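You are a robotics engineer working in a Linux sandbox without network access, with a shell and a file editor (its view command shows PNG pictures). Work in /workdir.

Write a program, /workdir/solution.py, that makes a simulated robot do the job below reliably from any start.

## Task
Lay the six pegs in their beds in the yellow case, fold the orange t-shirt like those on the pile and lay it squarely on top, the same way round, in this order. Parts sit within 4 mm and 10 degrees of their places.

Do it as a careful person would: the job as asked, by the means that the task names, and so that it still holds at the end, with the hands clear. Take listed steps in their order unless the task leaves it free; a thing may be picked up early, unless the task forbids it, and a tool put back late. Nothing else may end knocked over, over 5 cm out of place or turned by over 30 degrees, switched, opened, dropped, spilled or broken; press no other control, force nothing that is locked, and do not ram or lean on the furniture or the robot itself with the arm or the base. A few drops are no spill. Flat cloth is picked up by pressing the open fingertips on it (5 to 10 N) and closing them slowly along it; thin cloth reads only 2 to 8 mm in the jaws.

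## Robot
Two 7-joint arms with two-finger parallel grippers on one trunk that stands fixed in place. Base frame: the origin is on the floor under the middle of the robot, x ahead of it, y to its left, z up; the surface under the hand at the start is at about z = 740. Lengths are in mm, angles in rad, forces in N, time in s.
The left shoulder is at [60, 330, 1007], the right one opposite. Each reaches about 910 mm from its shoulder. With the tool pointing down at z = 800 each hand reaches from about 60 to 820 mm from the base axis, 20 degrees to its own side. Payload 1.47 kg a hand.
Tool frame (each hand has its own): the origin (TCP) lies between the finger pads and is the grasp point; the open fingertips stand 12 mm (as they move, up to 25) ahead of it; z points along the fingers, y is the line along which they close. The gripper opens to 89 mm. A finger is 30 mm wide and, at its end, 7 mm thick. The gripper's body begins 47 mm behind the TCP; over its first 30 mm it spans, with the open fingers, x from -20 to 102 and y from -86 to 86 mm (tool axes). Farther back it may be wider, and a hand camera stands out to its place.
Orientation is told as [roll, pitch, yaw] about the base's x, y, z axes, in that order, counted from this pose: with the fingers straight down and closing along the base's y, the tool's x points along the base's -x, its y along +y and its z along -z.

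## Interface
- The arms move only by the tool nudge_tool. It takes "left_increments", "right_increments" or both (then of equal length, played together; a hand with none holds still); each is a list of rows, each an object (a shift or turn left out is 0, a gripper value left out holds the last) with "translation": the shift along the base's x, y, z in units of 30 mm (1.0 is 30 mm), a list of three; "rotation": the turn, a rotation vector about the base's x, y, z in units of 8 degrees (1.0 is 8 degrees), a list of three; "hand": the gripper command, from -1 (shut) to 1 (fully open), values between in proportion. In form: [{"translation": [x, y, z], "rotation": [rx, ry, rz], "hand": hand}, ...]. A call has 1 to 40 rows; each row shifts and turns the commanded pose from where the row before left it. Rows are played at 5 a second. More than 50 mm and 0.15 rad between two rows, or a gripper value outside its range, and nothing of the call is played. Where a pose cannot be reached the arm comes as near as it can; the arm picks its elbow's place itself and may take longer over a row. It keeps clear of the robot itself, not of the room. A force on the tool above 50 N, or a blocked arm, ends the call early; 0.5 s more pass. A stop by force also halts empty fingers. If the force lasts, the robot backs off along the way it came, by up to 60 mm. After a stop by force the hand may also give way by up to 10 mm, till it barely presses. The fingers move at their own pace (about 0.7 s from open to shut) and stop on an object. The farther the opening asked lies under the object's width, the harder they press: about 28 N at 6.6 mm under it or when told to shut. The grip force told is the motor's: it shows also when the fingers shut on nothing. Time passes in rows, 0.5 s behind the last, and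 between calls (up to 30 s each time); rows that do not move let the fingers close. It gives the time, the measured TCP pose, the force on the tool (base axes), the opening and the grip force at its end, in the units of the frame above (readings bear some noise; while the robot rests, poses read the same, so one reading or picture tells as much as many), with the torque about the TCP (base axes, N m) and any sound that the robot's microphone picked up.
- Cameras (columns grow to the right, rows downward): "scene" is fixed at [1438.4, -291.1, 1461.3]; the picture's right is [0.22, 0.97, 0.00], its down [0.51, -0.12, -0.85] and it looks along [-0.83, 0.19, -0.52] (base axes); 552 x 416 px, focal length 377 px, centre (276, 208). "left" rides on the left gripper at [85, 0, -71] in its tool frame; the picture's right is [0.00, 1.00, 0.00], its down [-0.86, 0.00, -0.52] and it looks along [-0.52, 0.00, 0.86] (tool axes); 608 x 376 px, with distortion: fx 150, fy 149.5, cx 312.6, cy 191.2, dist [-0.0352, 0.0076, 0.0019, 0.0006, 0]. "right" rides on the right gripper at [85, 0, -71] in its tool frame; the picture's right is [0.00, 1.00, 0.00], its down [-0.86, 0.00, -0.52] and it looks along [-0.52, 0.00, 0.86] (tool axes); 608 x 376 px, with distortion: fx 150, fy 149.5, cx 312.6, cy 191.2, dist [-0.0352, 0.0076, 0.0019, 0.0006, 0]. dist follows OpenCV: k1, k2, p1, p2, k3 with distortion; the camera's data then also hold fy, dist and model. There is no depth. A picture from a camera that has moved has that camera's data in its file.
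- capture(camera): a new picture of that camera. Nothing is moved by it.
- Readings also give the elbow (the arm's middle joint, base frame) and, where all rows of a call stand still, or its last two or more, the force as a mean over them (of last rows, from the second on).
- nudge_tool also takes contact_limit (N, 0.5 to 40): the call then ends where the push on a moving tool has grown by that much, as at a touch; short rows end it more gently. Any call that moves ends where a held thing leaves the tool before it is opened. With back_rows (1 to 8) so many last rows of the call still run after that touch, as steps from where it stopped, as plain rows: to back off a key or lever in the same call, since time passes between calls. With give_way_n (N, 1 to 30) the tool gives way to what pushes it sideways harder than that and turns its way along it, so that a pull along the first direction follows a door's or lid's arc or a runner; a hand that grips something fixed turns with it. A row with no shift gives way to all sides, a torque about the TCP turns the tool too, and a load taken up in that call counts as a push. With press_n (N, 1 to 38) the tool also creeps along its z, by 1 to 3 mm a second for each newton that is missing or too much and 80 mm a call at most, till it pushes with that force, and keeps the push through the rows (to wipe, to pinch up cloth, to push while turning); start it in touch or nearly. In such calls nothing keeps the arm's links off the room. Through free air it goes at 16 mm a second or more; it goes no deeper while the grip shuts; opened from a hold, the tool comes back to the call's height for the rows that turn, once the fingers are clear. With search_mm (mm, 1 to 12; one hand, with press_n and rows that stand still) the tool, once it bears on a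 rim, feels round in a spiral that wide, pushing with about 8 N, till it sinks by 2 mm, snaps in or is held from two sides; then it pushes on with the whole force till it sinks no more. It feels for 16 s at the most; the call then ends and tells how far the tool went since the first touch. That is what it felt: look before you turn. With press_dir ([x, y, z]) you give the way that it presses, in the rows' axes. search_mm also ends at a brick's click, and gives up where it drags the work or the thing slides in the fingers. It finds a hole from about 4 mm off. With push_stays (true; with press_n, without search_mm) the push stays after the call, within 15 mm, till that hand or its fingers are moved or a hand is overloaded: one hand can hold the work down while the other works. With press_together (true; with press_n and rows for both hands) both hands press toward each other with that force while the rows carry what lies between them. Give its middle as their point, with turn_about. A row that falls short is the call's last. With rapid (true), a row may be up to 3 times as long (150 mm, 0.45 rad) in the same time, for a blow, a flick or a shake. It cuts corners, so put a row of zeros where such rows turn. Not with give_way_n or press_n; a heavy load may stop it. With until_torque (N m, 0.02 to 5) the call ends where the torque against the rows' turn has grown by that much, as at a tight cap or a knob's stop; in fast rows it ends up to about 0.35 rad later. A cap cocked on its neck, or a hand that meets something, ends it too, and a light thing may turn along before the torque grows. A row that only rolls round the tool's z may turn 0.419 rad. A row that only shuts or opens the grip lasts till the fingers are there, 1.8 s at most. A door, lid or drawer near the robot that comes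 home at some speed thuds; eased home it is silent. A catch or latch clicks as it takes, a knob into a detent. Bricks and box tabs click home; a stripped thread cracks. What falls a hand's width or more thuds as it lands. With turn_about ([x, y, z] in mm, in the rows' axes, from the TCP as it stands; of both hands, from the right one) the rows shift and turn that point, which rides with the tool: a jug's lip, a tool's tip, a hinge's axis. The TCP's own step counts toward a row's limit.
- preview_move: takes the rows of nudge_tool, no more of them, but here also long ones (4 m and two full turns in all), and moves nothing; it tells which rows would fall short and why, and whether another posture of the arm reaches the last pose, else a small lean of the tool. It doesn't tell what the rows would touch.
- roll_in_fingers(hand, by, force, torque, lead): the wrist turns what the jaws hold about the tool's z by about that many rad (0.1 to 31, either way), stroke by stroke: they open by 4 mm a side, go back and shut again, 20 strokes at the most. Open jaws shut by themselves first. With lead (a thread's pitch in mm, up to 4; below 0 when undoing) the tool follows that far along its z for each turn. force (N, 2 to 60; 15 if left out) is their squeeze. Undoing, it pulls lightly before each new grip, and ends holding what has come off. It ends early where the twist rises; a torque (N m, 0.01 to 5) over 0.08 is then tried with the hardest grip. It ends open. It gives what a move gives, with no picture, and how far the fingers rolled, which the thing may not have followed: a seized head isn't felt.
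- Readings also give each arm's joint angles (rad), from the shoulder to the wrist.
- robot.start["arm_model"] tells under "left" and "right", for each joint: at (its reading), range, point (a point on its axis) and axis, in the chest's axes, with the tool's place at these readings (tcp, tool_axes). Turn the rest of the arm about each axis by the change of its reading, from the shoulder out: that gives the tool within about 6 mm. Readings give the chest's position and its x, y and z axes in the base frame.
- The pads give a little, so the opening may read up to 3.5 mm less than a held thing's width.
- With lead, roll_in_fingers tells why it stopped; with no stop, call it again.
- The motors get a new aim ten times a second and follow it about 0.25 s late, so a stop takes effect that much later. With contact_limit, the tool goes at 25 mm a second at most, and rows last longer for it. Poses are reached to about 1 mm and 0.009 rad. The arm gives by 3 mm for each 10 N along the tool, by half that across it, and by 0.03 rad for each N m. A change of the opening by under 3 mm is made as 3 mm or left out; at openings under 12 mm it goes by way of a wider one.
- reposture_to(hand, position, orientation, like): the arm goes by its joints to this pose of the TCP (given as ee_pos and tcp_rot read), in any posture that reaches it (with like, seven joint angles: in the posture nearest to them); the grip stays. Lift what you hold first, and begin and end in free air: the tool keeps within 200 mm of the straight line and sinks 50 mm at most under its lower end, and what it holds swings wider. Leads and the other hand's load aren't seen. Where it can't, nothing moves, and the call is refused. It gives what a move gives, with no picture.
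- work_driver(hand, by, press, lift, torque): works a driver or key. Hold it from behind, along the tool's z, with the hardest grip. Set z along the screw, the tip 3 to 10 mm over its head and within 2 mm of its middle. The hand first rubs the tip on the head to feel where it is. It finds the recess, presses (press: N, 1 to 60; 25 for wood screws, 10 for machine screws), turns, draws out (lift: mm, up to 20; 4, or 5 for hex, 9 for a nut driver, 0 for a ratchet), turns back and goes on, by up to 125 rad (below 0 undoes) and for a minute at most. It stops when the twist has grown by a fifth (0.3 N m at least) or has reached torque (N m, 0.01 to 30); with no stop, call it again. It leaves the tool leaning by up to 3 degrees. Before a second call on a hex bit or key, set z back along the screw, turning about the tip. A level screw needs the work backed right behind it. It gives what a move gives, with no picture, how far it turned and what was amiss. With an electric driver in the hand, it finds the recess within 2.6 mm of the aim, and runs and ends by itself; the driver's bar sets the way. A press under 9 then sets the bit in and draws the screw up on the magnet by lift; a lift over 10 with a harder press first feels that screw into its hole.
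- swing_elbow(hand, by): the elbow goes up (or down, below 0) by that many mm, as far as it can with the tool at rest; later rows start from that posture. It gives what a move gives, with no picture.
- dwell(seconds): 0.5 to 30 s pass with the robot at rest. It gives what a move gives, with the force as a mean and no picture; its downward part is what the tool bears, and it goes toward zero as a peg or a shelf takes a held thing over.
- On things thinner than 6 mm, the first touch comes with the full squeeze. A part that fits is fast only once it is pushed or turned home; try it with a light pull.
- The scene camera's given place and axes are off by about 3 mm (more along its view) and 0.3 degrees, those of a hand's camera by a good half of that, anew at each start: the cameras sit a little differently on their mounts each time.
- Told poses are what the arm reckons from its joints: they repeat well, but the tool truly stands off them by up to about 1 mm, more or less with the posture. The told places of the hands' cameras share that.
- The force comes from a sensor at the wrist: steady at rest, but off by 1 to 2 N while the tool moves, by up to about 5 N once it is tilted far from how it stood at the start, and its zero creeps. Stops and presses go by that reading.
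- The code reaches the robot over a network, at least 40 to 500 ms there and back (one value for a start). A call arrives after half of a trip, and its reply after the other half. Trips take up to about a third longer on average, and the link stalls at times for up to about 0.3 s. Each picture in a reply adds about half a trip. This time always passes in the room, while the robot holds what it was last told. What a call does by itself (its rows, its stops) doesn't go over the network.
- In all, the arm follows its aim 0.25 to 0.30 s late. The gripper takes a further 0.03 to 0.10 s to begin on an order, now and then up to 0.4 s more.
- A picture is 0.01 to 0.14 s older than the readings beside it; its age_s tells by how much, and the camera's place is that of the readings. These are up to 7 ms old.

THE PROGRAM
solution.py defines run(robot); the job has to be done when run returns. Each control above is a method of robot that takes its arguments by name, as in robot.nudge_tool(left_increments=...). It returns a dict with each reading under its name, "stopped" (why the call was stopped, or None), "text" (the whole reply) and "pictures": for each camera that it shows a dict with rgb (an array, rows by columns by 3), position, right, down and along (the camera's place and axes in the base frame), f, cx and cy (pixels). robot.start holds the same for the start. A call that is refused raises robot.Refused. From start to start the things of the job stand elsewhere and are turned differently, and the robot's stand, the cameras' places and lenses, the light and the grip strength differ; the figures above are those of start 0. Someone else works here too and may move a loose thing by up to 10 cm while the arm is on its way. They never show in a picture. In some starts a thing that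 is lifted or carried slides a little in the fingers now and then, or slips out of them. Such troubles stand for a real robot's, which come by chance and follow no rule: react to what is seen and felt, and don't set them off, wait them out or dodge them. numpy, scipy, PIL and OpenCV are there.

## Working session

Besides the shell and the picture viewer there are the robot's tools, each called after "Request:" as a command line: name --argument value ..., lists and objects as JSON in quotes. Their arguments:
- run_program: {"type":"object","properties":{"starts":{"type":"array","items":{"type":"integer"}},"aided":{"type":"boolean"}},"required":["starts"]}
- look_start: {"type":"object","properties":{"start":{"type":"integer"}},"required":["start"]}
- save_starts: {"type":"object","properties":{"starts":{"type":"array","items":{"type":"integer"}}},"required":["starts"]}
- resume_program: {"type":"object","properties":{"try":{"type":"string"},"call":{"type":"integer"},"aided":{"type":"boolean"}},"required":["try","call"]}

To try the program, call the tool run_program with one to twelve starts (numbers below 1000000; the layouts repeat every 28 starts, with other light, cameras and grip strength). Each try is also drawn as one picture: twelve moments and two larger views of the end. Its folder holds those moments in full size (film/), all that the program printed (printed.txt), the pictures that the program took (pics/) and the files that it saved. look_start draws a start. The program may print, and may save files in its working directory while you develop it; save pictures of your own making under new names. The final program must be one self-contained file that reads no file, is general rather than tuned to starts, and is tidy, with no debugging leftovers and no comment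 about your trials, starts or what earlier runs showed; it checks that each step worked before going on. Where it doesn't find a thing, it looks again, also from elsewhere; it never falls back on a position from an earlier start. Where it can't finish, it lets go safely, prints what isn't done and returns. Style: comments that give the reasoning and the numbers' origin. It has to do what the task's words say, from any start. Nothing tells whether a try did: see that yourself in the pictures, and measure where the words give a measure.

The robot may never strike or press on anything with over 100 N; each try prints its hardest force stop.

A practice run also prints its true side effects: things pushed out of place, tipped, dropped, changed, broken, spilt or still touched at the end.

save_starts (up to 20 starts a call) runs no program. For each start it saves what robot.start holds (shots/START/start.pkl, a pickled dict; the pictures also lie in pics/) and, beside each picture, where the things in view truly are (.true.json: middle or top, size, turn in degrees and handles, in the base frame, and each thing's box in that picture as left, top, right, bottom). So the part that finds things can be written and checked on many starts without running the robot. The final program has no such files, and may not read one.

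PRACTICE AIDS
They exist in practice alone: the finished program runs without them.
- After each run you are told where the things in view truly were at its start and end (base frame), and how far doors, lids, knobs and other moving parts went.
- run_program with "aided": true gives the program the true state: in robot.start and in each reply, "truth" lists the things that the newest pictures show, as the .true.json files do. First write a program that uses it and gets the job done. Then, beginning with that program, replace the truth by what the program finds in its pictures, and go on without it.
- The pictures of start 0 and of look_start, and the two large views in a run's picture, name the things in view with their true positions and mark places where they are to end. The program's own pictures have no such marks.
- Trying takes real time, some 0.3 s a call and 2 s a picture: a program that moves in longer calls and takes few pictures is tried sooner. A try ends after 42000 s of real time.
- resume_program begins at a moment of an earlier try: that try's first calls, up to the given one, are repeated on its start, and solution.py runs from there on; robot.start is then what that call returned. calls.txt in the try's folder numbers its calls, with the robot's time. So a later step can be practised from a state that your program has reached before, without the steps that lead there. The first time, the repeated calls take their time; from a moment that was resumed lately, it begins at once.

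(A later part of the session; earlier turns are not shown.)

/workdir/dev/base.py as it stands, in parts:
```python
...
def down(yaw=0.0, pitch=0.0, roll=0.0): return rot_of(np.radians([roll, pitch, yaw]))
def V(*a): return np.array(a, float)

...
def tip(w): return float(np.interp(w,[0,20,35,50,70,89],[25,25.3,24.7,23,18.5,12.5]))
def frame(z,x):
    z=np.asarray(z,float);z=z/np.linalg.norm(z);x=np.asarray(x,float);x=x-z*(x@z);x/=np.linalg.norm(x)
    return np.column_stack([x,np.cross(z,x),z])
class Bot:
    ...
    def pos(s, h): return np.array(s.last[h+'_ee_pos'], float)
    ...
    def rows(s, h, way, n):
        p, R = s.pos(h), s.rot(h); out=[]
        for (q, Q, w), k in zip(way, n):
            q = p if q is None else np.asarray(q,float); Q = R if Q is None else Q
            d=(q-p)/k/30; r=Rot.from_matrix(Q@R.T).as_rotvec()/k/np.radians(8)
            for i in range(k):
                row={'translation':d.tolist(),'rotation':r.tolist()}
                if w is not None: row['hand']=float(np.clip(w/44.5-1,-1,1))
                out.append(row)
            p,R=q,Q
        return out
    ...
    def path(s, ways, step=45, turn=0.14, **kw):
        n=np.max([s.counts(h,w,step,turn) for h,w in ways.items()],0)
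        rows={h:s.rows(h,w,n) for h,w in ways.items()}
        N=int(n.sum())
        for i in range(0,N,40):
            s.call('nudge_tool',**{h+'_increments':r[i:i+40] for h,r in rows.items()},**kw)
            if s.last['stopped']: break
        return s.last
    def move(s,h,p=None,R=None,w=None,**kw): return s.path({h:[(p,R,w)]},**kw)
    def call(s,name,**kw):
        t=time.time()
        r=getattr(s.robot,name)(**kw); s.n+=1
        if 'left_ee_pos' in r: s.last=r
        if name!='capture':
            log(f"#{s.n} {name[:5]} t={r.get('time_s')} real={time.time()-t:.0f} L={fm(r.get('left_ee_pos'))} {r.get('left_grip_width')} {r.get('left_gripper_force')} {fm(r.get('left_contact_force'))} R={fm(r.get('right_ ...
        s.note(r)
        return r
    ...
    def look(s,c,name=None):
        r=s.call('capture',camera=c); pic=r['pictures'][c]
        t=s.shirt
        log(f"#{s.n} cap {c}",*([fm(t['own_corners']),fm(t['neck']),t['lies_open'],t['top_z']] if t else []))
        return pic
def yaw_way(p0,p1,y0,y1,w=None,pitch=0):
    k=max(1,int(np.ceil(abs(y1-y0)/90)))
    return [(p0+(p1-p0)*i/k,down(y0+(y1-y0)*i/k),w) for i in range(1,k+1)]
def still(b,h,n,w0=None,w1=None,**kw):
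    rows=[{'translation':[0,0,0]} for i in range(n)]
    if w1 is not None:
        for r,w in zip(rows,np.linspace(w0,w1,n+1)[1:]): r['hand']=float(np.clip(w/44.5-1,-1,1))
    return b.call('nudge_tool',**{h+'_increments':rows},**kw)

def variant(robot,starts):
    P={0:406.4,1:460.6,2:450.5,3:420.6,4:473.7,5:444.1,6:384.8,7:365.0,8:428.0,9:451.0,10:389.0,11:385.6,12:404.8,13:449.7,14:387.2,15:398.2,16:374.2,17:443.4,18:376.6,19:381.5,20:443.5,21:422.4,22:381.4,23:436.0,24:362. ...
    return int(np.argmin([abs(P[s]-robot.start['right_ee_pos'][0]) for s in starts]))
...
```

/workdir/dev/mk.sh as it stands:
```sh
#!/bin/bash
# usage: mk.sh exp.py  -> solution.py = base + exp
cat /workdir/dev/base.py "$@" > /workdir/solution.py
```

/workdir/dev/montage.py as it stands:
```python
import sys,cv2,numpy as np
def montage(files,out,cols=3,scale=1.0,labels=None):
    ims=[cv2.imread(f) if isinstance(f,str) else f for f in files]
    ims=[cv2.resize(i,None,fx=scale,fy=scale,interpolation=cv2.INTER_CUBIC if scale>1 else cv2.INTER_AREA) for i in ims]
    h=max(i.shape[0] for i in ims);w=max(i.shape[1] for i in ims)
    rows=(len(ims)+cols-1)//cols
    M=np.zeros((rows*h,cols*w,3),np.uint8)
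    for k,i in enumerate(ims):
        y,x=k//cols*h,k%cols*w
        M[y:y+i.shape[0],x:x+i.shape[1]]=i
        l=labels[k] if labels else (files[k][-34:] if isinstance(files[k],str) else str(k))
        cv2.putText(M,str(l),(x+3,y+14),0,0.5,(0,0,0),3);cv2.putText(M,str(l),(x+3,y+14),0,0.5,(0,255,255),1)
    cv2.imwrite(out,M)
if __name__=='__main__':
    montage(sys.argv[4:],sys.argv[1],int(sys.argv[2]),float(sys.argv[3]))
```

```bash
cd /workdir; for d in runs/007*; do echo $d; cat $d/log.txt; done; python3 dev/montage.py tmp/m1.png 5 0.65 $(ls runs/007*/pics/*.png | grep -v 000_)
```

```text
runs/007_start1
#1 nudge t=8.7 real=12 L=[480, 330, 1080] 88.8 0.0 [0, 0, 0] R=[460, -410, 940] 40.5 0.0 [0, 0, 0] 
#2 nudge t=9.8 real=2 L=[480, 330, 1080] 88.8 0.1 [0, 0, 0] R=[460, -430, 932] 40.5 0.0 [0, 0, 0] 
#3 nudge t=11.8 real=3 L=[499, 230, 1130] 88.8 0.0 [0, 0, 0] R=[461, -430, 932] 40.5 0.2 [0, 0, 0] 
#4 nudge t=13.9 real=21 L=[500, 230, 1130] 88.8 0.1 [0, 0, 0] R=[462, -429, 776] 39.6 0.0 [1, -1, 5] 
#5 nudge t=15.0 real=17 L=[500, 230, 1130] 88.8 0.1 [0, 0, 0] R=[462, -429, 775] 39.9 0.5 [0, 0, 6] 
#6 nudge t=22.3 real=129 L=[500, 230, 1130] 88.8 0.1 [0, 0, 0] R=[460, -428, 774] 2.4 13.1 [-2, 0, 6] 
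#7 cap right [[528, -318, 747], [436, -314, 746], [362, -283, 753], [462, -444, 745]] [340, -396, 756] 0.22 837.0
#8 nudge t=26.1 real=49 L=[500, 230, 1130] 88.8 0.1 [0, 0, 0] R=[460, -429, 1317] 2.4 13.2 [0, 0, 0]  right hand out of reach, approached as far as the arm can: row 13 (row 13: the arm is stretched; short by 11.0 mm and 0.0 rad)
#9 nudge t=27.4 real=18 L=[500, 230, 1130] 88.8 0.1 [0, 0, 0] R=[468, -381, 1316] 2.4 12.9 [0, 0, 0]  right hand out of reach, approached as far as the arm can: row 3 (row 3: the arm is stretched; short by 24.0 mm and 0.14 rad)
#10 cap left [[529, -364, 1037], [422, -388, 1027], [468, -404, 1073], [467, -405, 1280]] [437, -449, 1187] 0.13 1299.0
#11 cap scene [[527, -318, 1039], [431, -362, 1025], [477, -380, 1071], [468, -405, 1280]] [444, -440, 1178] 0.14 1299.0
#12 nudge t=28.8 real=14 L=[500, 230, 1130] 88.8 0.0 [0, 0, -1] R=[474, -374, 1314] 2.4 12.6 [0, 0, 0]  right hand out of reach, approached as far as the arm can: row 1 (row 1: the arm is stretched; short by 33.0 mm and 0.0 rad)
#13 nudge t=31.1 real=31 L=[560, -21, 1050] 88.8 0.2 [0, 0, 0] R=[474, -374, 1313] 2.4 12.2 [0, 0, 0] 
#14 cap left [[528, -333, 1033], [425, -364, 1024], [474, -384, 1069], [473, -397, 1277]] [444, -437, 1180] 0.14 1296.0
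#15 cap scene [[531, -326, 1033], [430, -360, 1023], [476, -379, 1068], [474, -397, 1277]] [447, -435, 1178] 0.14 1296.0
runs/007_start16
#1 nudge t=7.9 real=11 L=[479, 330, 1080] 88.8 0.1 [0, 0, 0] R=[511, -375, 932] 40.4 0.0 [0, 0, 0] 
#2 nudge t=10.1 real=3 L=[500, 230, 1131] 88.8 0.1 [0, 0, 1] R=[511, -375, 932] 40.4 0.0 [0, 0, 0] 
#3 nudge t=11.8 real=9 L=[500, 230, 1131] 88.8 0.7 [1, 0, 1] R=[540, -374, 835] 49.2 0.2 [-1, 0, -2] stopped in row 4 (right hand): the force on the tool passed its limit at 68 N (the reading
#4 nudge t=13.0 real=11 L=[500, 230, 1130] 88.8 0.1 [0, 0, 1] R=[540, -374, 830] 46.4 0.0 [0, 0, 0] 
#5 nudge t=15.1 real=19 L=[500, 230, 1130] 88.8 0.0 [0, 0, 1] R=[540, -374, 828] 12.8 26.0 [-4, 0, 7] 
#6 cap right [[525, -367, 747], [433, -364, 745], [359, -328, 747], [462, -494, 745]] [337, -446, 754] 0.23 842.0
#7 nudge t=18.9 real=35 L=[500, 230, 1130] 88.8 0.0 [-1, 0, 1] R=[513, -373, 1315] 10.4 26.0 [0, 0, -2]  right hand out of reach, approached as far as the arm can: row 12 (row 12: the arm is stretched; short by 14.0 mm and 0.0 rad)
#8 nudge t=20.0 real=13 L=[500, 230, 1130] 88.8 0.1 [-1, 0, 1] R=[513, -350, 1314] 11.2 25.9 [4, 2, -2]  right hand out of reach, approached as far as the arm can: row 2 (row 2: the arm is stretched; short by 23.0 mm and 0.122 rad)
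#9 cap left [[512, -341, 1231], [422, -344, 1213], [346, -313, 1201], [459, -472, 1217]] [332, -432, 1203] 0.23 1308.0
#10 cap scene [[512, -341, 1231], [422, -344, 1213], [346, -313, 1201], [459, -472, 1217]] [332, -432, 1203] 0.23 1308.0
#11 nudge t=21.8 real=13 L=[500, 230, 1130] 88.8 0.1 [-1, 0, 1] R=[517, -347, 1312] 10.4 26.3 [6, -1, -2]  right hand out of reach, approached as far as the arm can: row 1 (row 1: the arm is stretched; short by 38.0 mm and 0.0 rad)
#12 nudge t=24.3 real=28 L=[560, -20, 1050] 88.8 0.2 [0, 0, 0] R=[516, -347, 1312] 10.4 25.9 [8, -1, -2] 
#13 cap left [[516, -337, 1230], [427, -344, 1211], [349, -317, 1198], [470, -471, 1216]] [341, -437, 1201] 0.23 1306.0
#14 cap scene [[516, -337, 1230], [427, -344, 1211], [349, -317, 1198], [470, -471, 1216]] [341, -437, 1201] 0.23 1306.0
runs/007_start25
#1 nudge t=8.6 real=11 L=[480, 330, 1080] 88.9 0.1 [0, 0, 0] R=[446, -459, 934] 39.6 0.1 [0, 0, 0] 
#2 nudge t=9.6 real=2 L=[480, 331, 1080] 88.9 0.0 [0, 0, 0] R=[446, -476, 929] 39.6 0.0 [0, 0, 0] 
#3 nudge t=11.6 real=3 L=[500, 229, 1131] 88.9 0.1 [1, -1, 2] R=[445, -476, 929] 39.6 0.1 [0, 0, 0] 
#4 nudge t=13.0 real=11 L=[500, 230, 1131] 88.9 0.1 [1, -1, 2] R=[445, -477, 775] 40.0 1.6 [-1, 0, 8] 
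#5 nudge t=14.0 real=16 L=[500, 230, 1131] 88.9 0.0 [1, -1, 2] R=[445, -477, 775] 40.0 0.6 [-1, 0, 7] 
#6 nudge t=15.2 real=20 L=[500, 230, 1131] 88.9 0.1 [1, -1, 2] R=[444, -477, 773] 2.5 27.8 [-2, 0, 4] 
#7 cap right [[517, -369, 747], [426, -361, 746], [352, -326, 752], [446, -492, 745]] [326, -438, 755] 0.22 835.0
#8 nudge t=18.7 real=39 L=[500, 229, 1131] 88.9 0.1 [1, -1, 2] R=[443, -476, 1317] 2.5 27.5 [0, 0, -1]  right hand out of reach, approached as far as the arm can: row 13 (row 13: the arm is stretched; short by 13.0 mm and 0.0 rad)
#9 nudge t=20.3 real=18 L=[500, 230, 1131] 88.9 0.0 [1, -1, 2] R=[466, -359, 1318] 2.5 27.6 [-1, 0, 0]  right hand out of reach, approached as far as the arm can: row 5 (row 5: the arm is stretched; short by 19.0 mm and 0.087 rad)
#10 cap left [[500, -299, 1046], [419, -360, 1031], [460, -360, 1073], [470, -377, 1284]] [467, -428, 1188] 0.13 1301.0
#11 cap scene [[503, -304, 1045], [412, -369, 1033], [453, -367, 1073], [470, -378, 1284]] [464, -430, 1189] 0.13 1301.0
#12 nudge t=21.6 real=13 L=[500, 230, 1130] 88.9 0.1 [1, -1, 2] R=[469, -356, 1317] 2.5 27.7 [0, 0, -1]  right hand out of reach, approached as far as the arm can: row 1 (row 1: the arm is stretched; short by 37.0 mm and 0.0 rad)
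#13 nudge t=23.6 real=24 L=[561, -18, 1051] 88.9 0.0 [1, 1, 1] R=[469, -356, 1317] 2.5 27.8 [0, 0, 0] 
#14 cap left [[506, -290, 1046], [423, -357, 1030], [462, -355, 1071], [473, -375, 1283]] [471, -424, 1185] 0.14 1300.0
#15 cap scene [[505, -291, 1045], [420, -357, 1030], [461, -357, 1071], [473, -374, 1283]] [469, -424, 1185] 0.14 1300.0
runs/007_start6
#1 nudge t=3.4 real=5 L=[480, 330, 1080] 88.8 0.1 [0, 0, 0] R=[375, -340, 930] 40.0 0.1 [0, 0, 0] 
#2 nudge t=5.8 real=3 L=[500, 230, 1129] 88.8 0.1 [-1, 0, 1] R=[375, -339, 930] 40.0 0.2 [0, 0, 0] 
#3 nudge t=7.6 real=10 L=[500, 231, 1129] 88.8 0.1 [-1, 0, 1] R=[375, -340, 792] 40.0 0.1 [0, 0, 0] stopped in row 4 (right hand): the force on the tool passed its limit at 93 N (the reading
#4 nudge t=8.8 real=16 L=[500, 231, 1129] 88.8 0.1 [-1, 0, 1] R=[376, -340, 791] 40.5 1.5 [0, 0, 6] 
#5 nudge t=20.5 real=178 L=[500, 231, 1129] 88.8 0.0 [-1, 0, 1] R=[377, -340, 771] 1.5 13.3 [0, 0, 6] 
#6 cap right [[528, -367, 747], [436, -364, 745], [361, -327, 745], [466, -495, 745]] [337, -440, 755] 0.23 837.0
#7 nudge t=24.4 real=50 L=[500, 231, 1129] 88.8 0.0 [-1, 0, 1] R=[374, -340, 1327] 1.3 11.8 [0, 0, -1] 
#8 nudge t=26.1 real=19 L=[500, 231, 1129] 88.8 0.1 [-1, 0, 1] R=[432, -244, 1328] 0.0 5.2 [0, 0, 0] stopped in row 5 (right hand): the held thing left the tool; the commanded pose is now the
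#9 cap left [[422, -245, 814], [390, -268, 778], [338, -322, 793], [422, -341, 745]] [334, -276, 787] 0.18 869.0
#10 cap scene [[422, -245, 814], [390, -268, 778], [336, -327, 795], [422, -341, 745]] [334, -276, 787] 0.19 869.0
#11 nudge t=28.3 real=18 L=[500, 231, 1129] 88.8 0.0 [-1, 0, 0] R=[442, -239, 1326] 0.0 4.5 [0, 0, 0]  right hand out of reach, approached as far as the arm can: row 1 (row 1: the arm is stretched; short by 31.0 mm and 0.0 rad)
#12 nudge t=30.9 real=6 L=[560, -20, 1050] 88.8 0.2 [0, -1, 0] R=[443, -239, 1325] 0.0 3.9 [0, 0, 0] 
#13 cap left [[422, -245, 814], [390, -268, 778], [336, -325, 794], [422, -341, 745]] [334, -276, 787] 0.18 869.0
#14 cap scene [[422, -245, 814], [390, -268, 778], [336, -325, 794], [422, -341, 745]] [334, -276, 787] 0.18 869.0
```

View /workdir/tmp/m1.png

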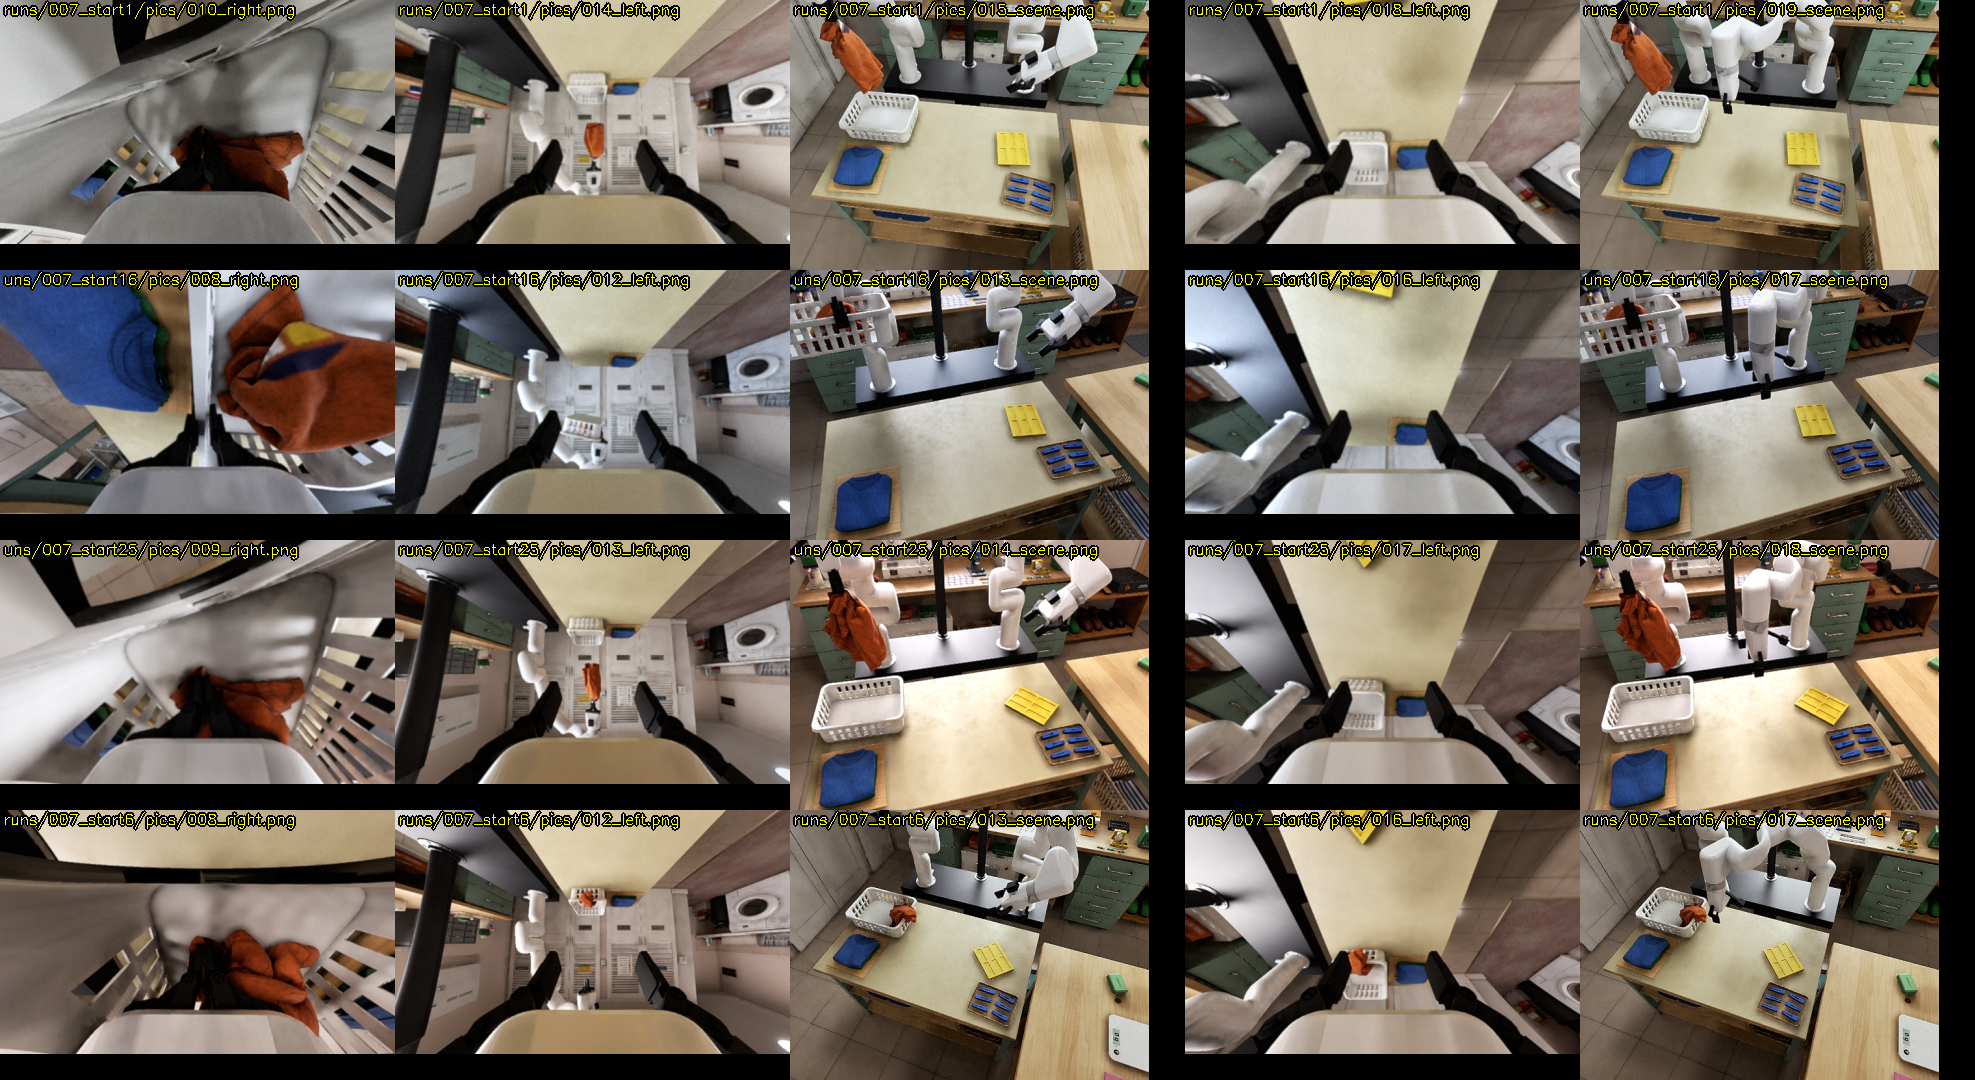

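```bash
cd /workdir; python3 -c "
import cv2,sys
sys.path.insert(0,'dev')
from montage import montage
a=cv2.imread('runs/007_start25/pics/014_scene.png')[0:200,0:200]
b=cv2.imread('runs/007_start1/pics/015_scene.png')[0:200,0:200]
c=cv2.imread('runs/007_start25/pics/013_left.png')[130:330,210:410]
montage([a,b,c],'tmp/m1.png',3,3)
"
```

```text
(no output)
```

View /workdir/tmp/m1.png

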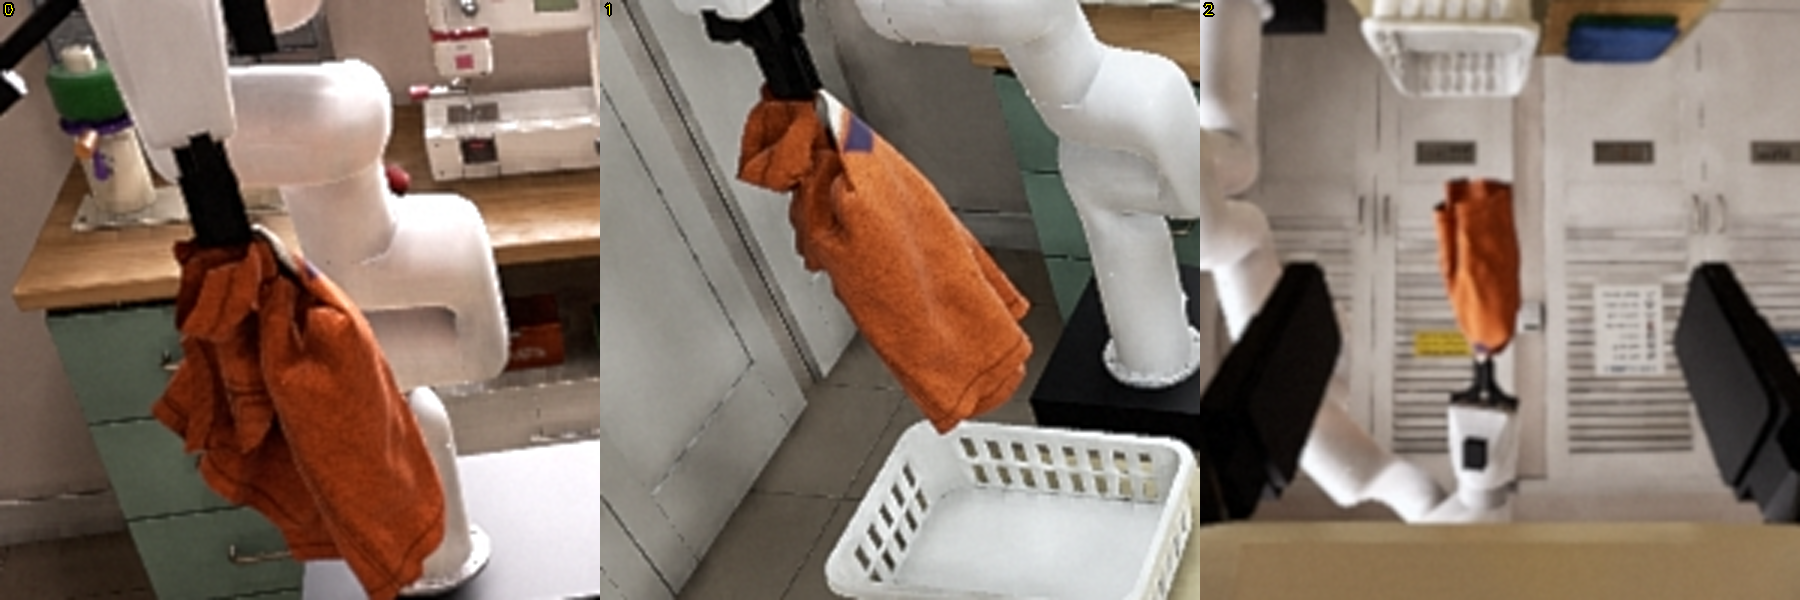

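```bash
cd /workdir; cat >> dev/base.py <<'E'
SH={'left':V(60,330,1007),'right':V(60,-330,1007)}
def lean(h,p,yaw,least=0):
    """tool down at yaw, leaned outward till the wrist is in reach"""
    p=np.asarray(p,float); u=p-SH[h]; u[2]=0; u/=np.linalg.norm(u); ax=np.cross([0,0,-1.0],u)
    for a in range(least,80,2):
        T=Rot.from_rotvec(ax*np.radians(a)).as_matrix()
        wrist=p+T@(V(0,0,247)-76*u)
        if np.linalg.norm(wrist-SH[h])<625: break
    return T@down(yaw)
def go(b,h,pts,yaw,w=None,least=0,**kw):
    return b.path({h:[(np.asarray(p,float),lean(h,p,yaw,least),w) for p in pts]},**kw)
def turn(b,h,p,y0,y1,w=None):
    k=max(1,int(np.ceil(abs(y1-y0)/60))); p0=b.pos(h); p=np.asarray(p,float)
    return b.path({h:[(p0+(p-p0)*i/k,lean(h,p0+(p-p0)*i/k,y0+(y1-y0)*i/k),w) for i in range(1,k+1)]})
def pinch(b,h,xy,yaw,z0=740,w=40,R=None):
    t=V(xy[0],xy[1],z0)
    R=lean(h,t+[0,0,25],yaw) if R is None else R
    p=t-R[:,2]*tip(w)+[0,0,abs(R[2,0])*15+abs(R[2,1])*(w/2+7)]
    b.path({h:[(p+[0,0,60],R,w),(p+[0,0,20],R,w),(p+[0,0,7],R,w)]})
    rows=[{'translation':[0,0,0]}]*3+[{'hand':-1}]
    b.call('nudge_tool',**{h+'_increments':rows},press_n=6)
def cam_ray(pic,uv):
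    uv=np.asarray(uv,float).reshape(-1,1,2)
    K=np.array([[pic['f'],0,pic['cx']],[0,pic.get('fy',pic['f']),pic['cy']],[0,0,1]])
    n=cv2.undistortPoints(uv,K,np.asarray(pic.get('dist',np.zeros(5)),float)).reshape(-1,2)
    return n[:,:1]*pic['right']+n[:,1:]*pic['down']+pic['along']
def project(pic,P):
    d=np.asarray(P,float)-pic['position']
    z=d@np.asarray(pic['along']); z=np.where(z<1,1e-3,z)
    x=d@np.asarray(pic['right'])/z; y=d@np.asarray(pic['down'])/z
    k1,k2,p1,p2,k3=pic.get('dist',np.zeros(5)); r2=x*x+y*y; g=1+r2*(k1+r2*(k2+r2*k3))
    return np.stack([pic['cx']+pic['f']*(x*g+2*p1*x*y+p2*(r2+2*x*x)),pic['cy']+pic.get('fy',pic['f'])*(y*g+p1*(r2+2*y*y)+2*p2*x*y)],-1)
def top_view(pic,x0,x1,y0,y1,z,res=1.0):
    X,Y=np.meshgrid(np.arange(x0,x1,res),np.arange(y0,y1,res),indexing='ij')
    uv=project(pic,np.stack([X,Y,np.full_like(X,z)],-1)).clip(-50,2000).astype(np.float32)
    return cv2.remap(pic['rgb'],uv[...,0],uv[...,1],cv2.INTER_CUBIC)
def save_top(b,pic,yc,name):
    im=top_view(pic,230,900,yc-350,yc+350,745)[...,::-1].copy()
    if b.shirt:
        for k,c in enumerate(b.shirt['own_corners']+[b.shirt['neck']]):
            cv2.circle(im,(int(c[1]-yc+350),int(c[0]-230)),4,(255,255,0),1); cv2.putText(im,'HhSsN'[k],(int(c[1]-yc+355),int(c[0]-230)),0,0.5,(255,0,0),1)
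    cv2.imwrite(f'top_{b.n:03d}_{name}.png',im)
E
cat > dev/e5.py <<'E'
def run(robot):
    b=Bot(robot); v=variant(robot,[1,16,6,25])
    mid=np.array(b.shirt['centre']); yc=mid[1]+360
    b.path({'left':yaw_way(b.pos('left'),V(480,380,1080),0,-90)+[(None,None,None)],'right':yaw_way(b.pos('right'),V(mid[0]-17,mid[1],930),0,-180,w=60)})
    b.move('left',V(500,yc+370,1130),frame([0,-0.8,-0.6],[0,0.6,-0.8]))
    b.move('right',V(mid[0]-17,mid[1],828))
    still(b,'right',1,0,0)
    go(b,'right',[(mid[0],mid[1],1170),(380,yc,1150),(380,yc,1040),(620,yc,800)],-180)
    for i in range(3):
        still(b,'right',1,60,60)
        go(b,'right',[b.pos('right')+[0,0,80],(440,yc,1020)],-180,w=89)
        save_top(b,b.look('right'),yc,'a')
        if i==2: break
        C=np.array(b.shirt['own_corners']); mid=np.array(b.shirt['centre'])
        c=C[np.argmin(C[:,0])]; p=c+(mid-c)/np.linalg.norm(mid-c)*18
        yaw=[-180,-180,-90,-90][v]
        if yaw!=-180: turn(b,'right',(p[0],p[1],860),-180,yaw)
        pinch(b,'right',p,yaw)
        b.look('right')
        go(b,'right',[(p[0]+60,p[1],1000),(500,yc,1360)],yaw)
        b.look('left')
        go(b,'right',[(380,yc,1330),(380,yc,1250),(500,yc,1120),(780,yc,800)],yaw)
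        if yaw!=-180:
            still(b,'right',1,60,60)
            turn(b,'right',b.pos('right')+[0,0,120],yaw,-180)
E
dev/mk.sh dev/e5.py
```

```text
(no output)
```

Request:
run_program --starts '[1,16,6,25]' --aided true

```text
start 1: the program ran to its end; ended at 62 s after 26 calls; force stops 0; side effects: none; picture: runs/008_start1/film.png
truly, at the start (base frame, mm): yellow peg case middle [515.0, 281.0, 747.0], turned -174.0 degrees; blue storm peg middle [682.0, 315.0, 752.0], turned 86.0 degrees; blue storm peg middle [699.0, 408.0, 752.0], turned 73.0 degrees; blue storm peg middle [725.0, 307.0, 752.0], turned -96.0 degrees; blue storm peg middle [742.0, 400.0, 752.0], turned -106.0 degrees; blue storm peg middle [768.0, 299.0, 752.0], turned 84.0 degrees; blue storm peg middle [785.0, 392.0, 752.0], turned 75.0 degrees; orange t-shirt middle [431.0, -350.0, 778.0], its own corners (two of the hem, then the upper outer ends) [[528.0, -318.0, 747.0], [436.0, -314.0, 745.0], [363.0, -277.0, 748.0], [466.0, -445.0, 745.0]], the middle of its top edge [337.0, -390.0, 755.0], 23% lying open; laundry soap bar middle [530.0, 840.0, 875.0], turned -160.0 degrees
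truly, at the end (base frame, mm): yellow peg case middle [515.0, 281.0, 747.0], turned -174.0 degrees; blue storm peg middle [682.0, 315.0, 752.0], turned 86.0 degrees; blue storm peg middle [699.0, 408.0, 752.0], turned 73.0 degrees; blue storm peg middle [725.0, 307.0, 752.0], turned -96.0 degrees; blue storm peg middle [742.0, 400.0, 752.0], turned -106.0 degrees; blue storm peg middle [768.0, 299.0, 752.0], turned 84.0 degrees; blue storm peg middle [785.0, 392.0, 752.0], turned 75.0 degrees; orange t-shirt middle [736.0, -10.0, 759.0], its own corners (two of the hem, then the upper outer ends) [[778.0, 21.0, 768.0], [798.0, -29.0, 747.0], [515.0, -10.0, 745.0], [801.0, 22.0, 797.0]], the middle of its top edge [705.0, 5.0, 743.0], 28% lying open; small white clothes basket middle [430.0, -360.0, 785.0], turned 90.0 degrees
truly, parts that move: blue mailer right front ear turns from 90 (shut) to 0 (open) degrees: -0 at the start, -0 to -0 on the way, -0 at the end

start 16: the program ran to its end; ended at 64 s after 26 calls; force stops 0; side effects: none; picture: runs/008_start16/film.png
truly, at the start (base frame, mm): yellow peg case middle [492.0, 243.0, 747.0], turned 170.0 degrees; blue storm peg middle [678.0, 274.0, 752.0], turned 93.0 degrees; blue storm peg middle [683.0, 368.0, 752.0], turned 80.0 degrees; blue storm peg middle [722.0, 272.0, 752.0], turned -89.0 degrees; blue storm peg middle [727.0, 366.0, 752.0], turned -99.0 degrees; blue storm peg middle [766.0, 270.0, 752.0], turned 91.0 degrees; blue storm peg middle [771.0, 364.0, 752.0], turned 82.0 degrees; orange t-shirt middle [431.0, -400.0, 778.0], its own corners (two of the hem, then the upper outer ends) [[528.0, -368.0, 747.0], [436.0, -364.0, 745.0], [363.0, -327.0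, 748.0], [466.0, -495.0, 745.0]], the middle of its top edge [337.0, -440.0, 755.0], 23% lying open; laundry soap bar middle [530.0, 790.0, 875.0], turned -160.0 degrees; small white clothes basket middle [430.0, -410.0, 785.0], turned 90.0 degrees
truly, at the end (base frame, mm): yellow peg case middle [492.0, 243.0, 747.0], turned 170.0 degrees; blue storm peg middle [678.0, 274.0, 752.0], turned 93.0 degrees; blue storm peg middle [683.0, 368.0, 752.0], turned 80.0 degrees; blue storm peg middle [722.0, 272.0, 752.0], turned -89.0 degrees; blue storm peg middle [727.0, 366.0, 752.0], turned -99.0 degrees; blue storm peg middle [766.0, 270.0, 752.0], turned 91.0 degrees; blue storm peg middle [771.0, 364.0, 752.0], turned 82.0 degrees; orange t-shirt middle [646.0, -61.0, 756.0], its own corners (two of the hem, then the upper outer ends) [[755.0, -21.0, 754.0], [686.0, 11.0, 741.0], [611.0, -12.0, 741.0], [593.0, -161.0, 760.0]], the middle of its top edge [501.0, -86.0, 742.0], 36% lying open; small white clothes basket middle [430.0, -410.0, 785.0], turned 90.0 degrees; peg tray middle [725.0, 319.0, 746.0], turned 87.0 degrees
truly, parts that move: blue mailer right front ear turns from 90 (shut) to 0 (open) degrees: -0 at the start, -0 to -0 on the way, -0 at the end

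start 6: the program ran to its end; ended at 84 s after 32 calls; force stops 0; side effects: none; picture: runs/008_start6/film.png
truly, at the start (base frame, mm): yellow peg case middle [507.0, 258.0, 747.0], turned 43.0 degrees; blue storm peg middle [683.0, 277.0, 752.0], turned 91.0 degrees; blue storm peg middle [690.0, 371.0, 752.0], turned 78.0 degrees; blue storm peg middle [726.0, 274.0, 752.0], turned -91.0 degrees; blue storm peg middle [734.0, 367.0, 752.0], turned -101.0 degrees; blue storm peg middle [770.0, 270.0, 752.0], turned 89.0 degrees; blue storm peg middle [778.0, 364.0, 752.0], turned 80.0 degrees; orange t-shirt middle [431.0, -400.0, 778.0], its own corners (two of the hem, then the upper outer ends) [[528.0, -368.0, 747.0], [436.0, -364.0, 745.0], [363.0, -327.0, 748.0], [466.0, -495.0, 745.0]], the middle of its top edge [337.0, -440.0, 755.0], 23% lying open; laundry soap bar middle [530.0, 790.0, 875.0], turned -160.0 degrees
truly, at the end (base frame, mm): yellow peg case middle [507.0, 258.0, 747.0], turned 43.0 degrees; blue storm peg middle [683.0, 277.0, 752.0], turned 91.0 degrees; blue storm peg middle [690.0, 371.0, 752.0], turned 78.0 degrees; blue storm peg middle [726.0, 274.0, 752.0], turned -91.0 degrees; blue storm peg middle [734.0, 367.0, 752.0], turned -101.0 degrees; blue storm peg middle [770.0, 270.0, 752.0], turned 89.0 degrees; blue storm peg middle [778.0, 364.0, 752.0], turned 80.0 degrees; orange t-shirt middle [631.0, -45.0, 756.0], its own corners (two of the hem, then the upper outer ends) [[562.0, -117.0, 780.0], [466.0, -31.0, 742.0], [569.0, -34.0, 741.0], [797.0, -26.0, 768.0]], the middle of its top edge [636.0, 36.0, 743.0], 38% lying open; small white clothes basket middle [430.0, -410.0, 785.0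], turned 90.0 degrees
truly, parts that move: blue mailer right front ear turns from 90 (shut) to 0 (open) degrees: -0 at the start, -0 to -0 on the way, -0 at the end

start 25: the program ran to its end; ended at 78 s after 32 calls; force stops 0; side effects: none; picture: runs/008_start25/film.png
truly, at the start (base frame, mm): yellow peg case middle [523.0, 274.0, 747.0], turned -142.0 degrees; blue storm peg middle [691.0, 278.0, 752.0], turned 96.0 degrees; blue storm peg middle [691.0, 372.0, 752.0], turned 83.0 degrees; blue storm peg middle [735.0, 278.0, 752.0], turned -86.0 degrees; blue storm peg middle [735.0, 372.0, 752.0], turned -96.0 degrees; blue storm peg middle [779.0, 278.0, 752.0], turned 94.0 degrees; blue storm peg middle [779.0, 372.0, 752.0], turned 85.0 degrees; orange t-shirt middle [419.0, -396.0, 778.0], its own corners (two of the hem, then the upper outer ends) [[517.0, -369.0, 747.0], [426.0, -361.0, 745.0], [354.0, -321.0, 748.0], [449.0, -493.0, 745.0]], the middle of its top edge [323.0, -433.0, 755.0], 23% lying open; laundry soap bar middle [530.0, 790.0, 875.0], turned -160.0 degrees; small white clothes basket middle [417.0, -407.0, 785.0], turned 87.0 degrees
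truly, at the end (base frame, mm): yellow peg case middle [523.0, 274.0, 747.0], turned -142.0 degrees; blue storm peg middle [691.0, 278.0, 752.0], turned 96.0 degrees; blue storm peg middle [691.0, 372.0, 752.0], turned 83.0 degrees; blue storm peg middle [735.0, 278.0, 752.0], turned -86.0 degrees; blue storm peg middle [735.0, 372.0, 752.0], turned -96.0 degrees; blue storm peg middle [779.0, 278.0, 752.0], turned 94.0 degrees; blue storm peg middle [779.0, 372.0, 752.0], turned 85.0 degrees; orange t-shirt middle [678.0, -28.0, 755.0], its own corners (two of the hem, then the upper outer ends) [[768.0, -31.0, 760.0], [682.0, -54.0, 751.0], [524.0, -19.0, 748.0], [748.0, -51.0, 783.0]], the middle of its top edge [712.0, -69.0, 741.0], 32% lying open; small white clothes basket middle [417.0, -407.0, 785.0], turned 87.0 degrees
```

```bash
cd /workdir; for d in runs/008*; do echo $d; cat $d/log.txt | sed -e 's/L=.*R=/R=/' | cut -c1-200 | grep -E 'cap|reach|stopped| [0-9]\.[0-9] [12][0-9]\.'; done; python3 dev/montage.py tmp/m1.png 6 0.48 $(ls runs/008*/top*.png)
```

```text
runs/008_start1
#4 nudge t=14.5 real=98 R=[414, -350, 828] 7.2 14.5 [0, 0, 0] 
#5 nudge t=21.0 real=104 R=[619, 10, 800] 7.2 14.8 [0, 0, 0] 
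#8 cap right [[511, 55, 742], [562, -9, 775], [428, -19, 755], [513, -9, 741]] [446, -55, 751] 0.2 810.0
#10 nudge t=29.2 real=30 R=[447, -15, 773] 5.1 27.4 [-1, 0, 7] 
#11 cap right [[511, 56, 742], [560, -9, 775], [425, -15, 752], [514, -8, 741]] [447, -48, 748] 0.19 811.0
#12 nudge t=33.2 real=51 R=[499, 9, 1357] 4.8 27.9 [0, 0, 0] 
#13 cap left [[613, 38, 968], [548, 10, 1106], [490, 18, 1330], [504, 44, 1055]] [507, 14, 1288] 0.1 1367.0
#14 nudge t=38.7 real=75 R=[780, 10, 801] 4.8 27.5 [0, 0, 1] 
#17 cap right [[567, 16, 742], [632, 2, 754], [877, 23, 677], [548, 25, 765]] [782, 2, 783] 0.32 793.0
#19 nudge t=48.7 real=37 R=[567, 24, 771] 8.1 17.6 [-1, 0, 6] 
#20 cap right [[566, 23, 741], [633, 2, 755], [877, 23, 677], [551, 27, 762]] [781, 4, 783] 0.31 793.0
#21 nudge t=52.8 real=68 R=[498, 8, 1355] 7.5 16.4 [0, 0, 0] 
#22 cap left [[509, 25, 1323], [541, -9, 1296], [571, 19, 986], [488, 15, 1342]] [603, 4, 1187] 0.1 1365.0
#23 nudge t=57.5 real=74 R=[781, 11, 803] 7.5 16.2 [0, 0, 2] 
#26 cap right [[778, 21, 768], [798, -29, 747], [515, -10, 745], [801, 22, 797]] [705, 5, 743] 0.28 803.0
runs/008_start16
#4 nudge t=11.2 real=34 R=[413, -401, 828] 6.8 18.8 [0, 0, 0] 
#5 nudge t=17.7 real=110 R=[619, -40, 800] 6.8 18.5 [0, 0, 0] 
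#8 cap right [[500, 13, 743], [564, -56, 776], [437, -60, 760], [511, -56, 741]] [448, -106, 753] 0.2 810.0
#10 nudge t=30.6 real=127 R=[457, -59, 774] 6.0 12.2 [0, -2, 6] 
#11 cap right [[506, 19, 743], [563, -53, 777], [432, -56, 748], [515, -51, 741]] [450, -93, 749] 0.19 811.0
#12 nudge t=34.8 real=59 R=[498, -40, 1357] 4.4 26.6 [0, 1, -1] 
#13 cap left [[589, -44, 973], [557, -23, 1117], [486, -27, 1327], [535, -23, 1082]] [508, -20, 1302] 0.09 1372.0
#14 nudge t=39.6 real=55 R=[781, -39, 803] 4.4 25.7 [0, 1, 0] 
#17 cap right [[534, -59, 742], [653, -45, 752], [775, -17, 761], [590, -44, 758]] [771, -18, 752] 0.32 790.0
#19 nudge t=48.7 real=26 R=[554, -58, 767] 4.0 26.1 [0, -1, 6] 
#20 cap right [[527, -47, 747], [653, -45, 752], [775, -17, 761], [591, -47, 760]] [771, -18, 752] 0.31 790.0
#21 nudge t=52.9 real=51 R=[499, -40, 1356] 4.0 25.5 [0, 0, -1] 
#22 cap left [[485, -21, 1334], [605, 17, 1161], [592, -11, 939], [537, -105, 1065]] [480, -48, 999] 0.12 1357.0
#23 nudge t=58.6 real=69 R=[780, -39, 801] 4.0 25.6 [0, 0, 0] 
#26 cap right [[755, -21, 754], [686, 11, 741], [611, -12, 741], [593, -161, 760]] [501, -86, 742] 0.36 790.0
runs/008_start25
#4 nudge t=14.7 real=108 R=[402, -396, 828] 6.8 14.5 [0, 0, 0] 
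#5 nudge t=21.6 real=116 R=[620, -36, 801] 6.8 14.2 [0, 0, 0] 
#8 cap right [[517, 9, 741], [559, -59, 773], [423, -70, 760], [508, -76, 741]] [439, -90, 756] 0.2 812.0
#11 nudge t=32.4 real=28 R=[442, -66, 773] 2.9 28.0 [0, 0, 6] 
#12 cap right [[517, 9, 741], [553, -60, 773], [443, -61, 746], [506, -76, 741]] [435, -89, 744] 0.19 811.0
#13 nudge t=36.3 real=48 R=[498, -38, 1358] 2.9 28.0 [0, 0, 0] 
#14 cap left [[501, 31, 914], [520, -52, 1055], [511, -25, 1334], [508, -72, 933]] [432, -61, 1152] 0.12 1350.0
#15 nudge t=41.6 real=54 R=[780, -35, 800] 2.9 28.2 [0, 0, 0] 
#20 cap right [[452, -3, 742], [551, -58, 768], [794, -30, 749], [455, -88, 748]] [596, -75, 770] 0.39 798.0
#24 cap right [[468, -3, 741], [538, -57, 765], [779, -31, 749], [459, -75, 772]] [580, -72, 771] 0.36 786.0
#26 cap left [[507, -28, 1331], [487, -55, 1210], [567, 9, 987], [477, -40, 1304]] [544, -82, 1180] 0.14 1356.0
#32 cap right [[768, -31, 760], [682, -54, 751], [524, -19, 748], [748, -51, 783]] [712, -69, 741] 0.32 790.0
runs/008_start6
#4 nudge t=15.3 real=107 R=[415, -400, 828] 7.1 13.4 [0, 0, 0] 
#5 nudge t=22.5 real=123 R=[619, -40, 801] 7.1 13.3 [0, 0, 0] 
#8 cap right [[512, 9, 742], [555, -60, 774], [423, -71, 755], [517, -60, 741]] [444, -104, 752] 0.2 813.0
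#11 nudge t=35.6 real=50 R=[442, -68, 774] 3.2 24.6 [1, 0, 6] 
#12 cap right [[512, 10, 742], [548, -60, 773], [433, -71, 747], [517, -60, 741]] [435, -101, 747] 0.2 816.0
#13 nudge t=40.0 real=47 R=[499, -41, 1357] 2.8 25.1 [0, 0, 0] 
#14 cap left [[519, 12, 909], [529, -76, 1056], [504, -34, 1327], [511, -75, 938]] [455, -13, 1152] 0.11 1354.0
#15 nudge t=45.9 real=64 R=[780, -40, 801] 2.8 25.1 [0, 0, 0] 
#20 cap right [[456, -9, 742], [541, -81, 778], [804, -23, 756], [452, -90, 741]] [634, 16, 748] 0.38 792.0
#23 nudge t=63.2 real=41 R=[471, -85, 770] 5.6 15.4 [2, 0, 6] 
#24 cap right [[450, -6, 742], [527, -81, 762], [795, -33, 756], [470, -89, 743]] [626, 15, 751] 0.37 776.0
#25 nudge t=67.5 real=62 R=[497, -41, 1356] 5.2 15.4 [1, 0, 0] 
#26 cap left [[475, -107, 1081], [499, -38, 937], [557, -3, 963], [507, -37, 1332]] [491, 38, 1163] 0.15 1353.0
#27 nudge t=73.5 real=82 R=[780, -40, 801] 4.8 24.5 [0, 0, 0] 
#32 cap right [[562, -117, 780], [466, -31, 742], [569, -34, 741], [797, -26, 768]] [636, 36, 743] 0.38 788.0
```

View /workdir/tmp/m1.png

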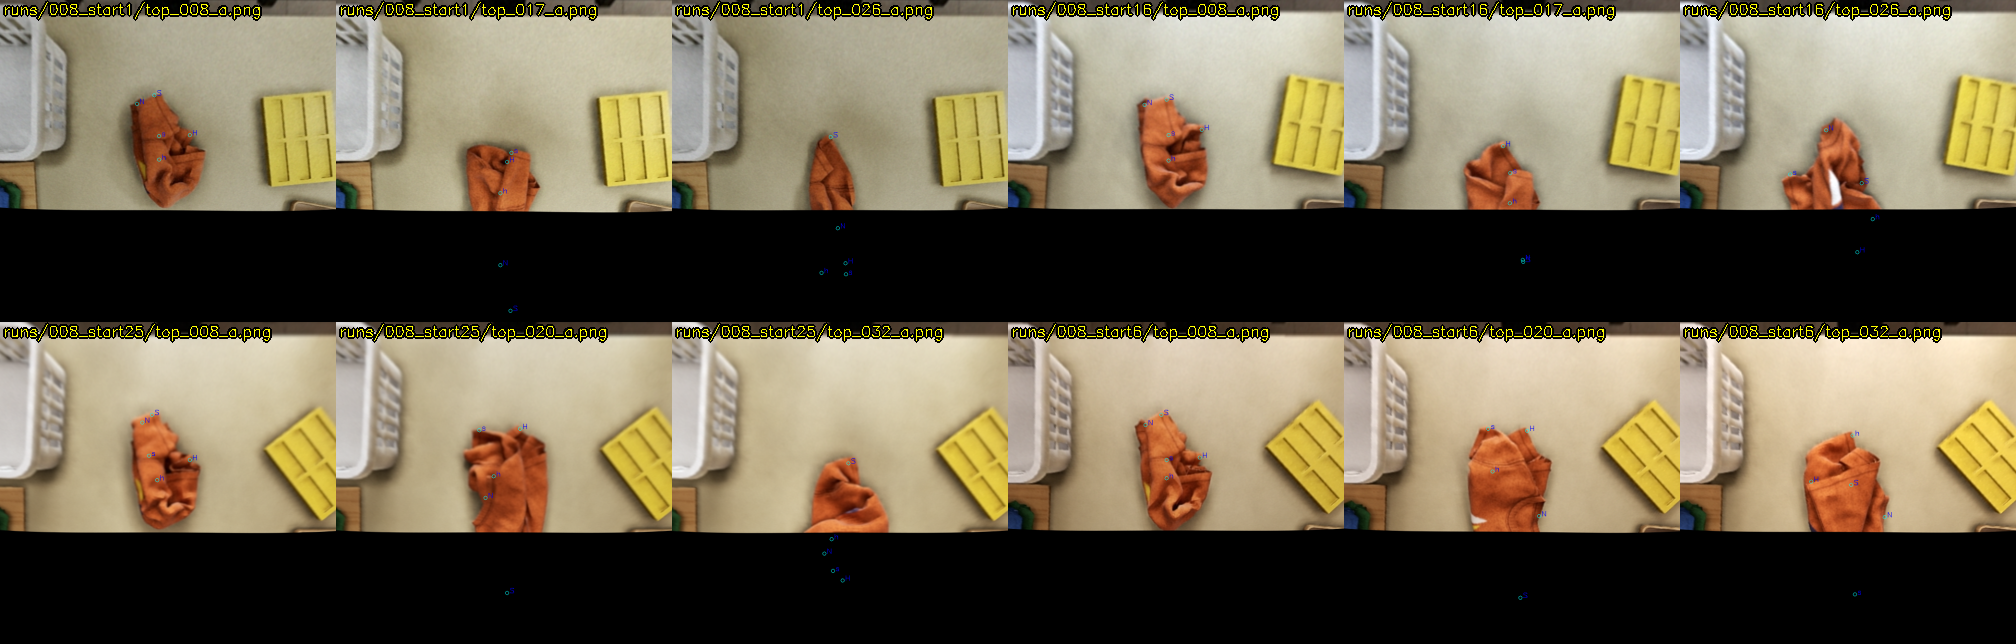

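```bash
cd /workdir; python3 -c "
import cv2,sys,glob
sys.path.insert(0,'dev')
from montage import montage
F=[f for f in sorted(glob.glob('runs/008*/pics/*left.png')) if '000_' not in f]
montage([cv2.imread(f)[::-1,::-1][40:330,200:410] for f in F],'tmp/m1.png',4,2,labels=[f[9:] for f in F])
"
```

```text
(no output)
```

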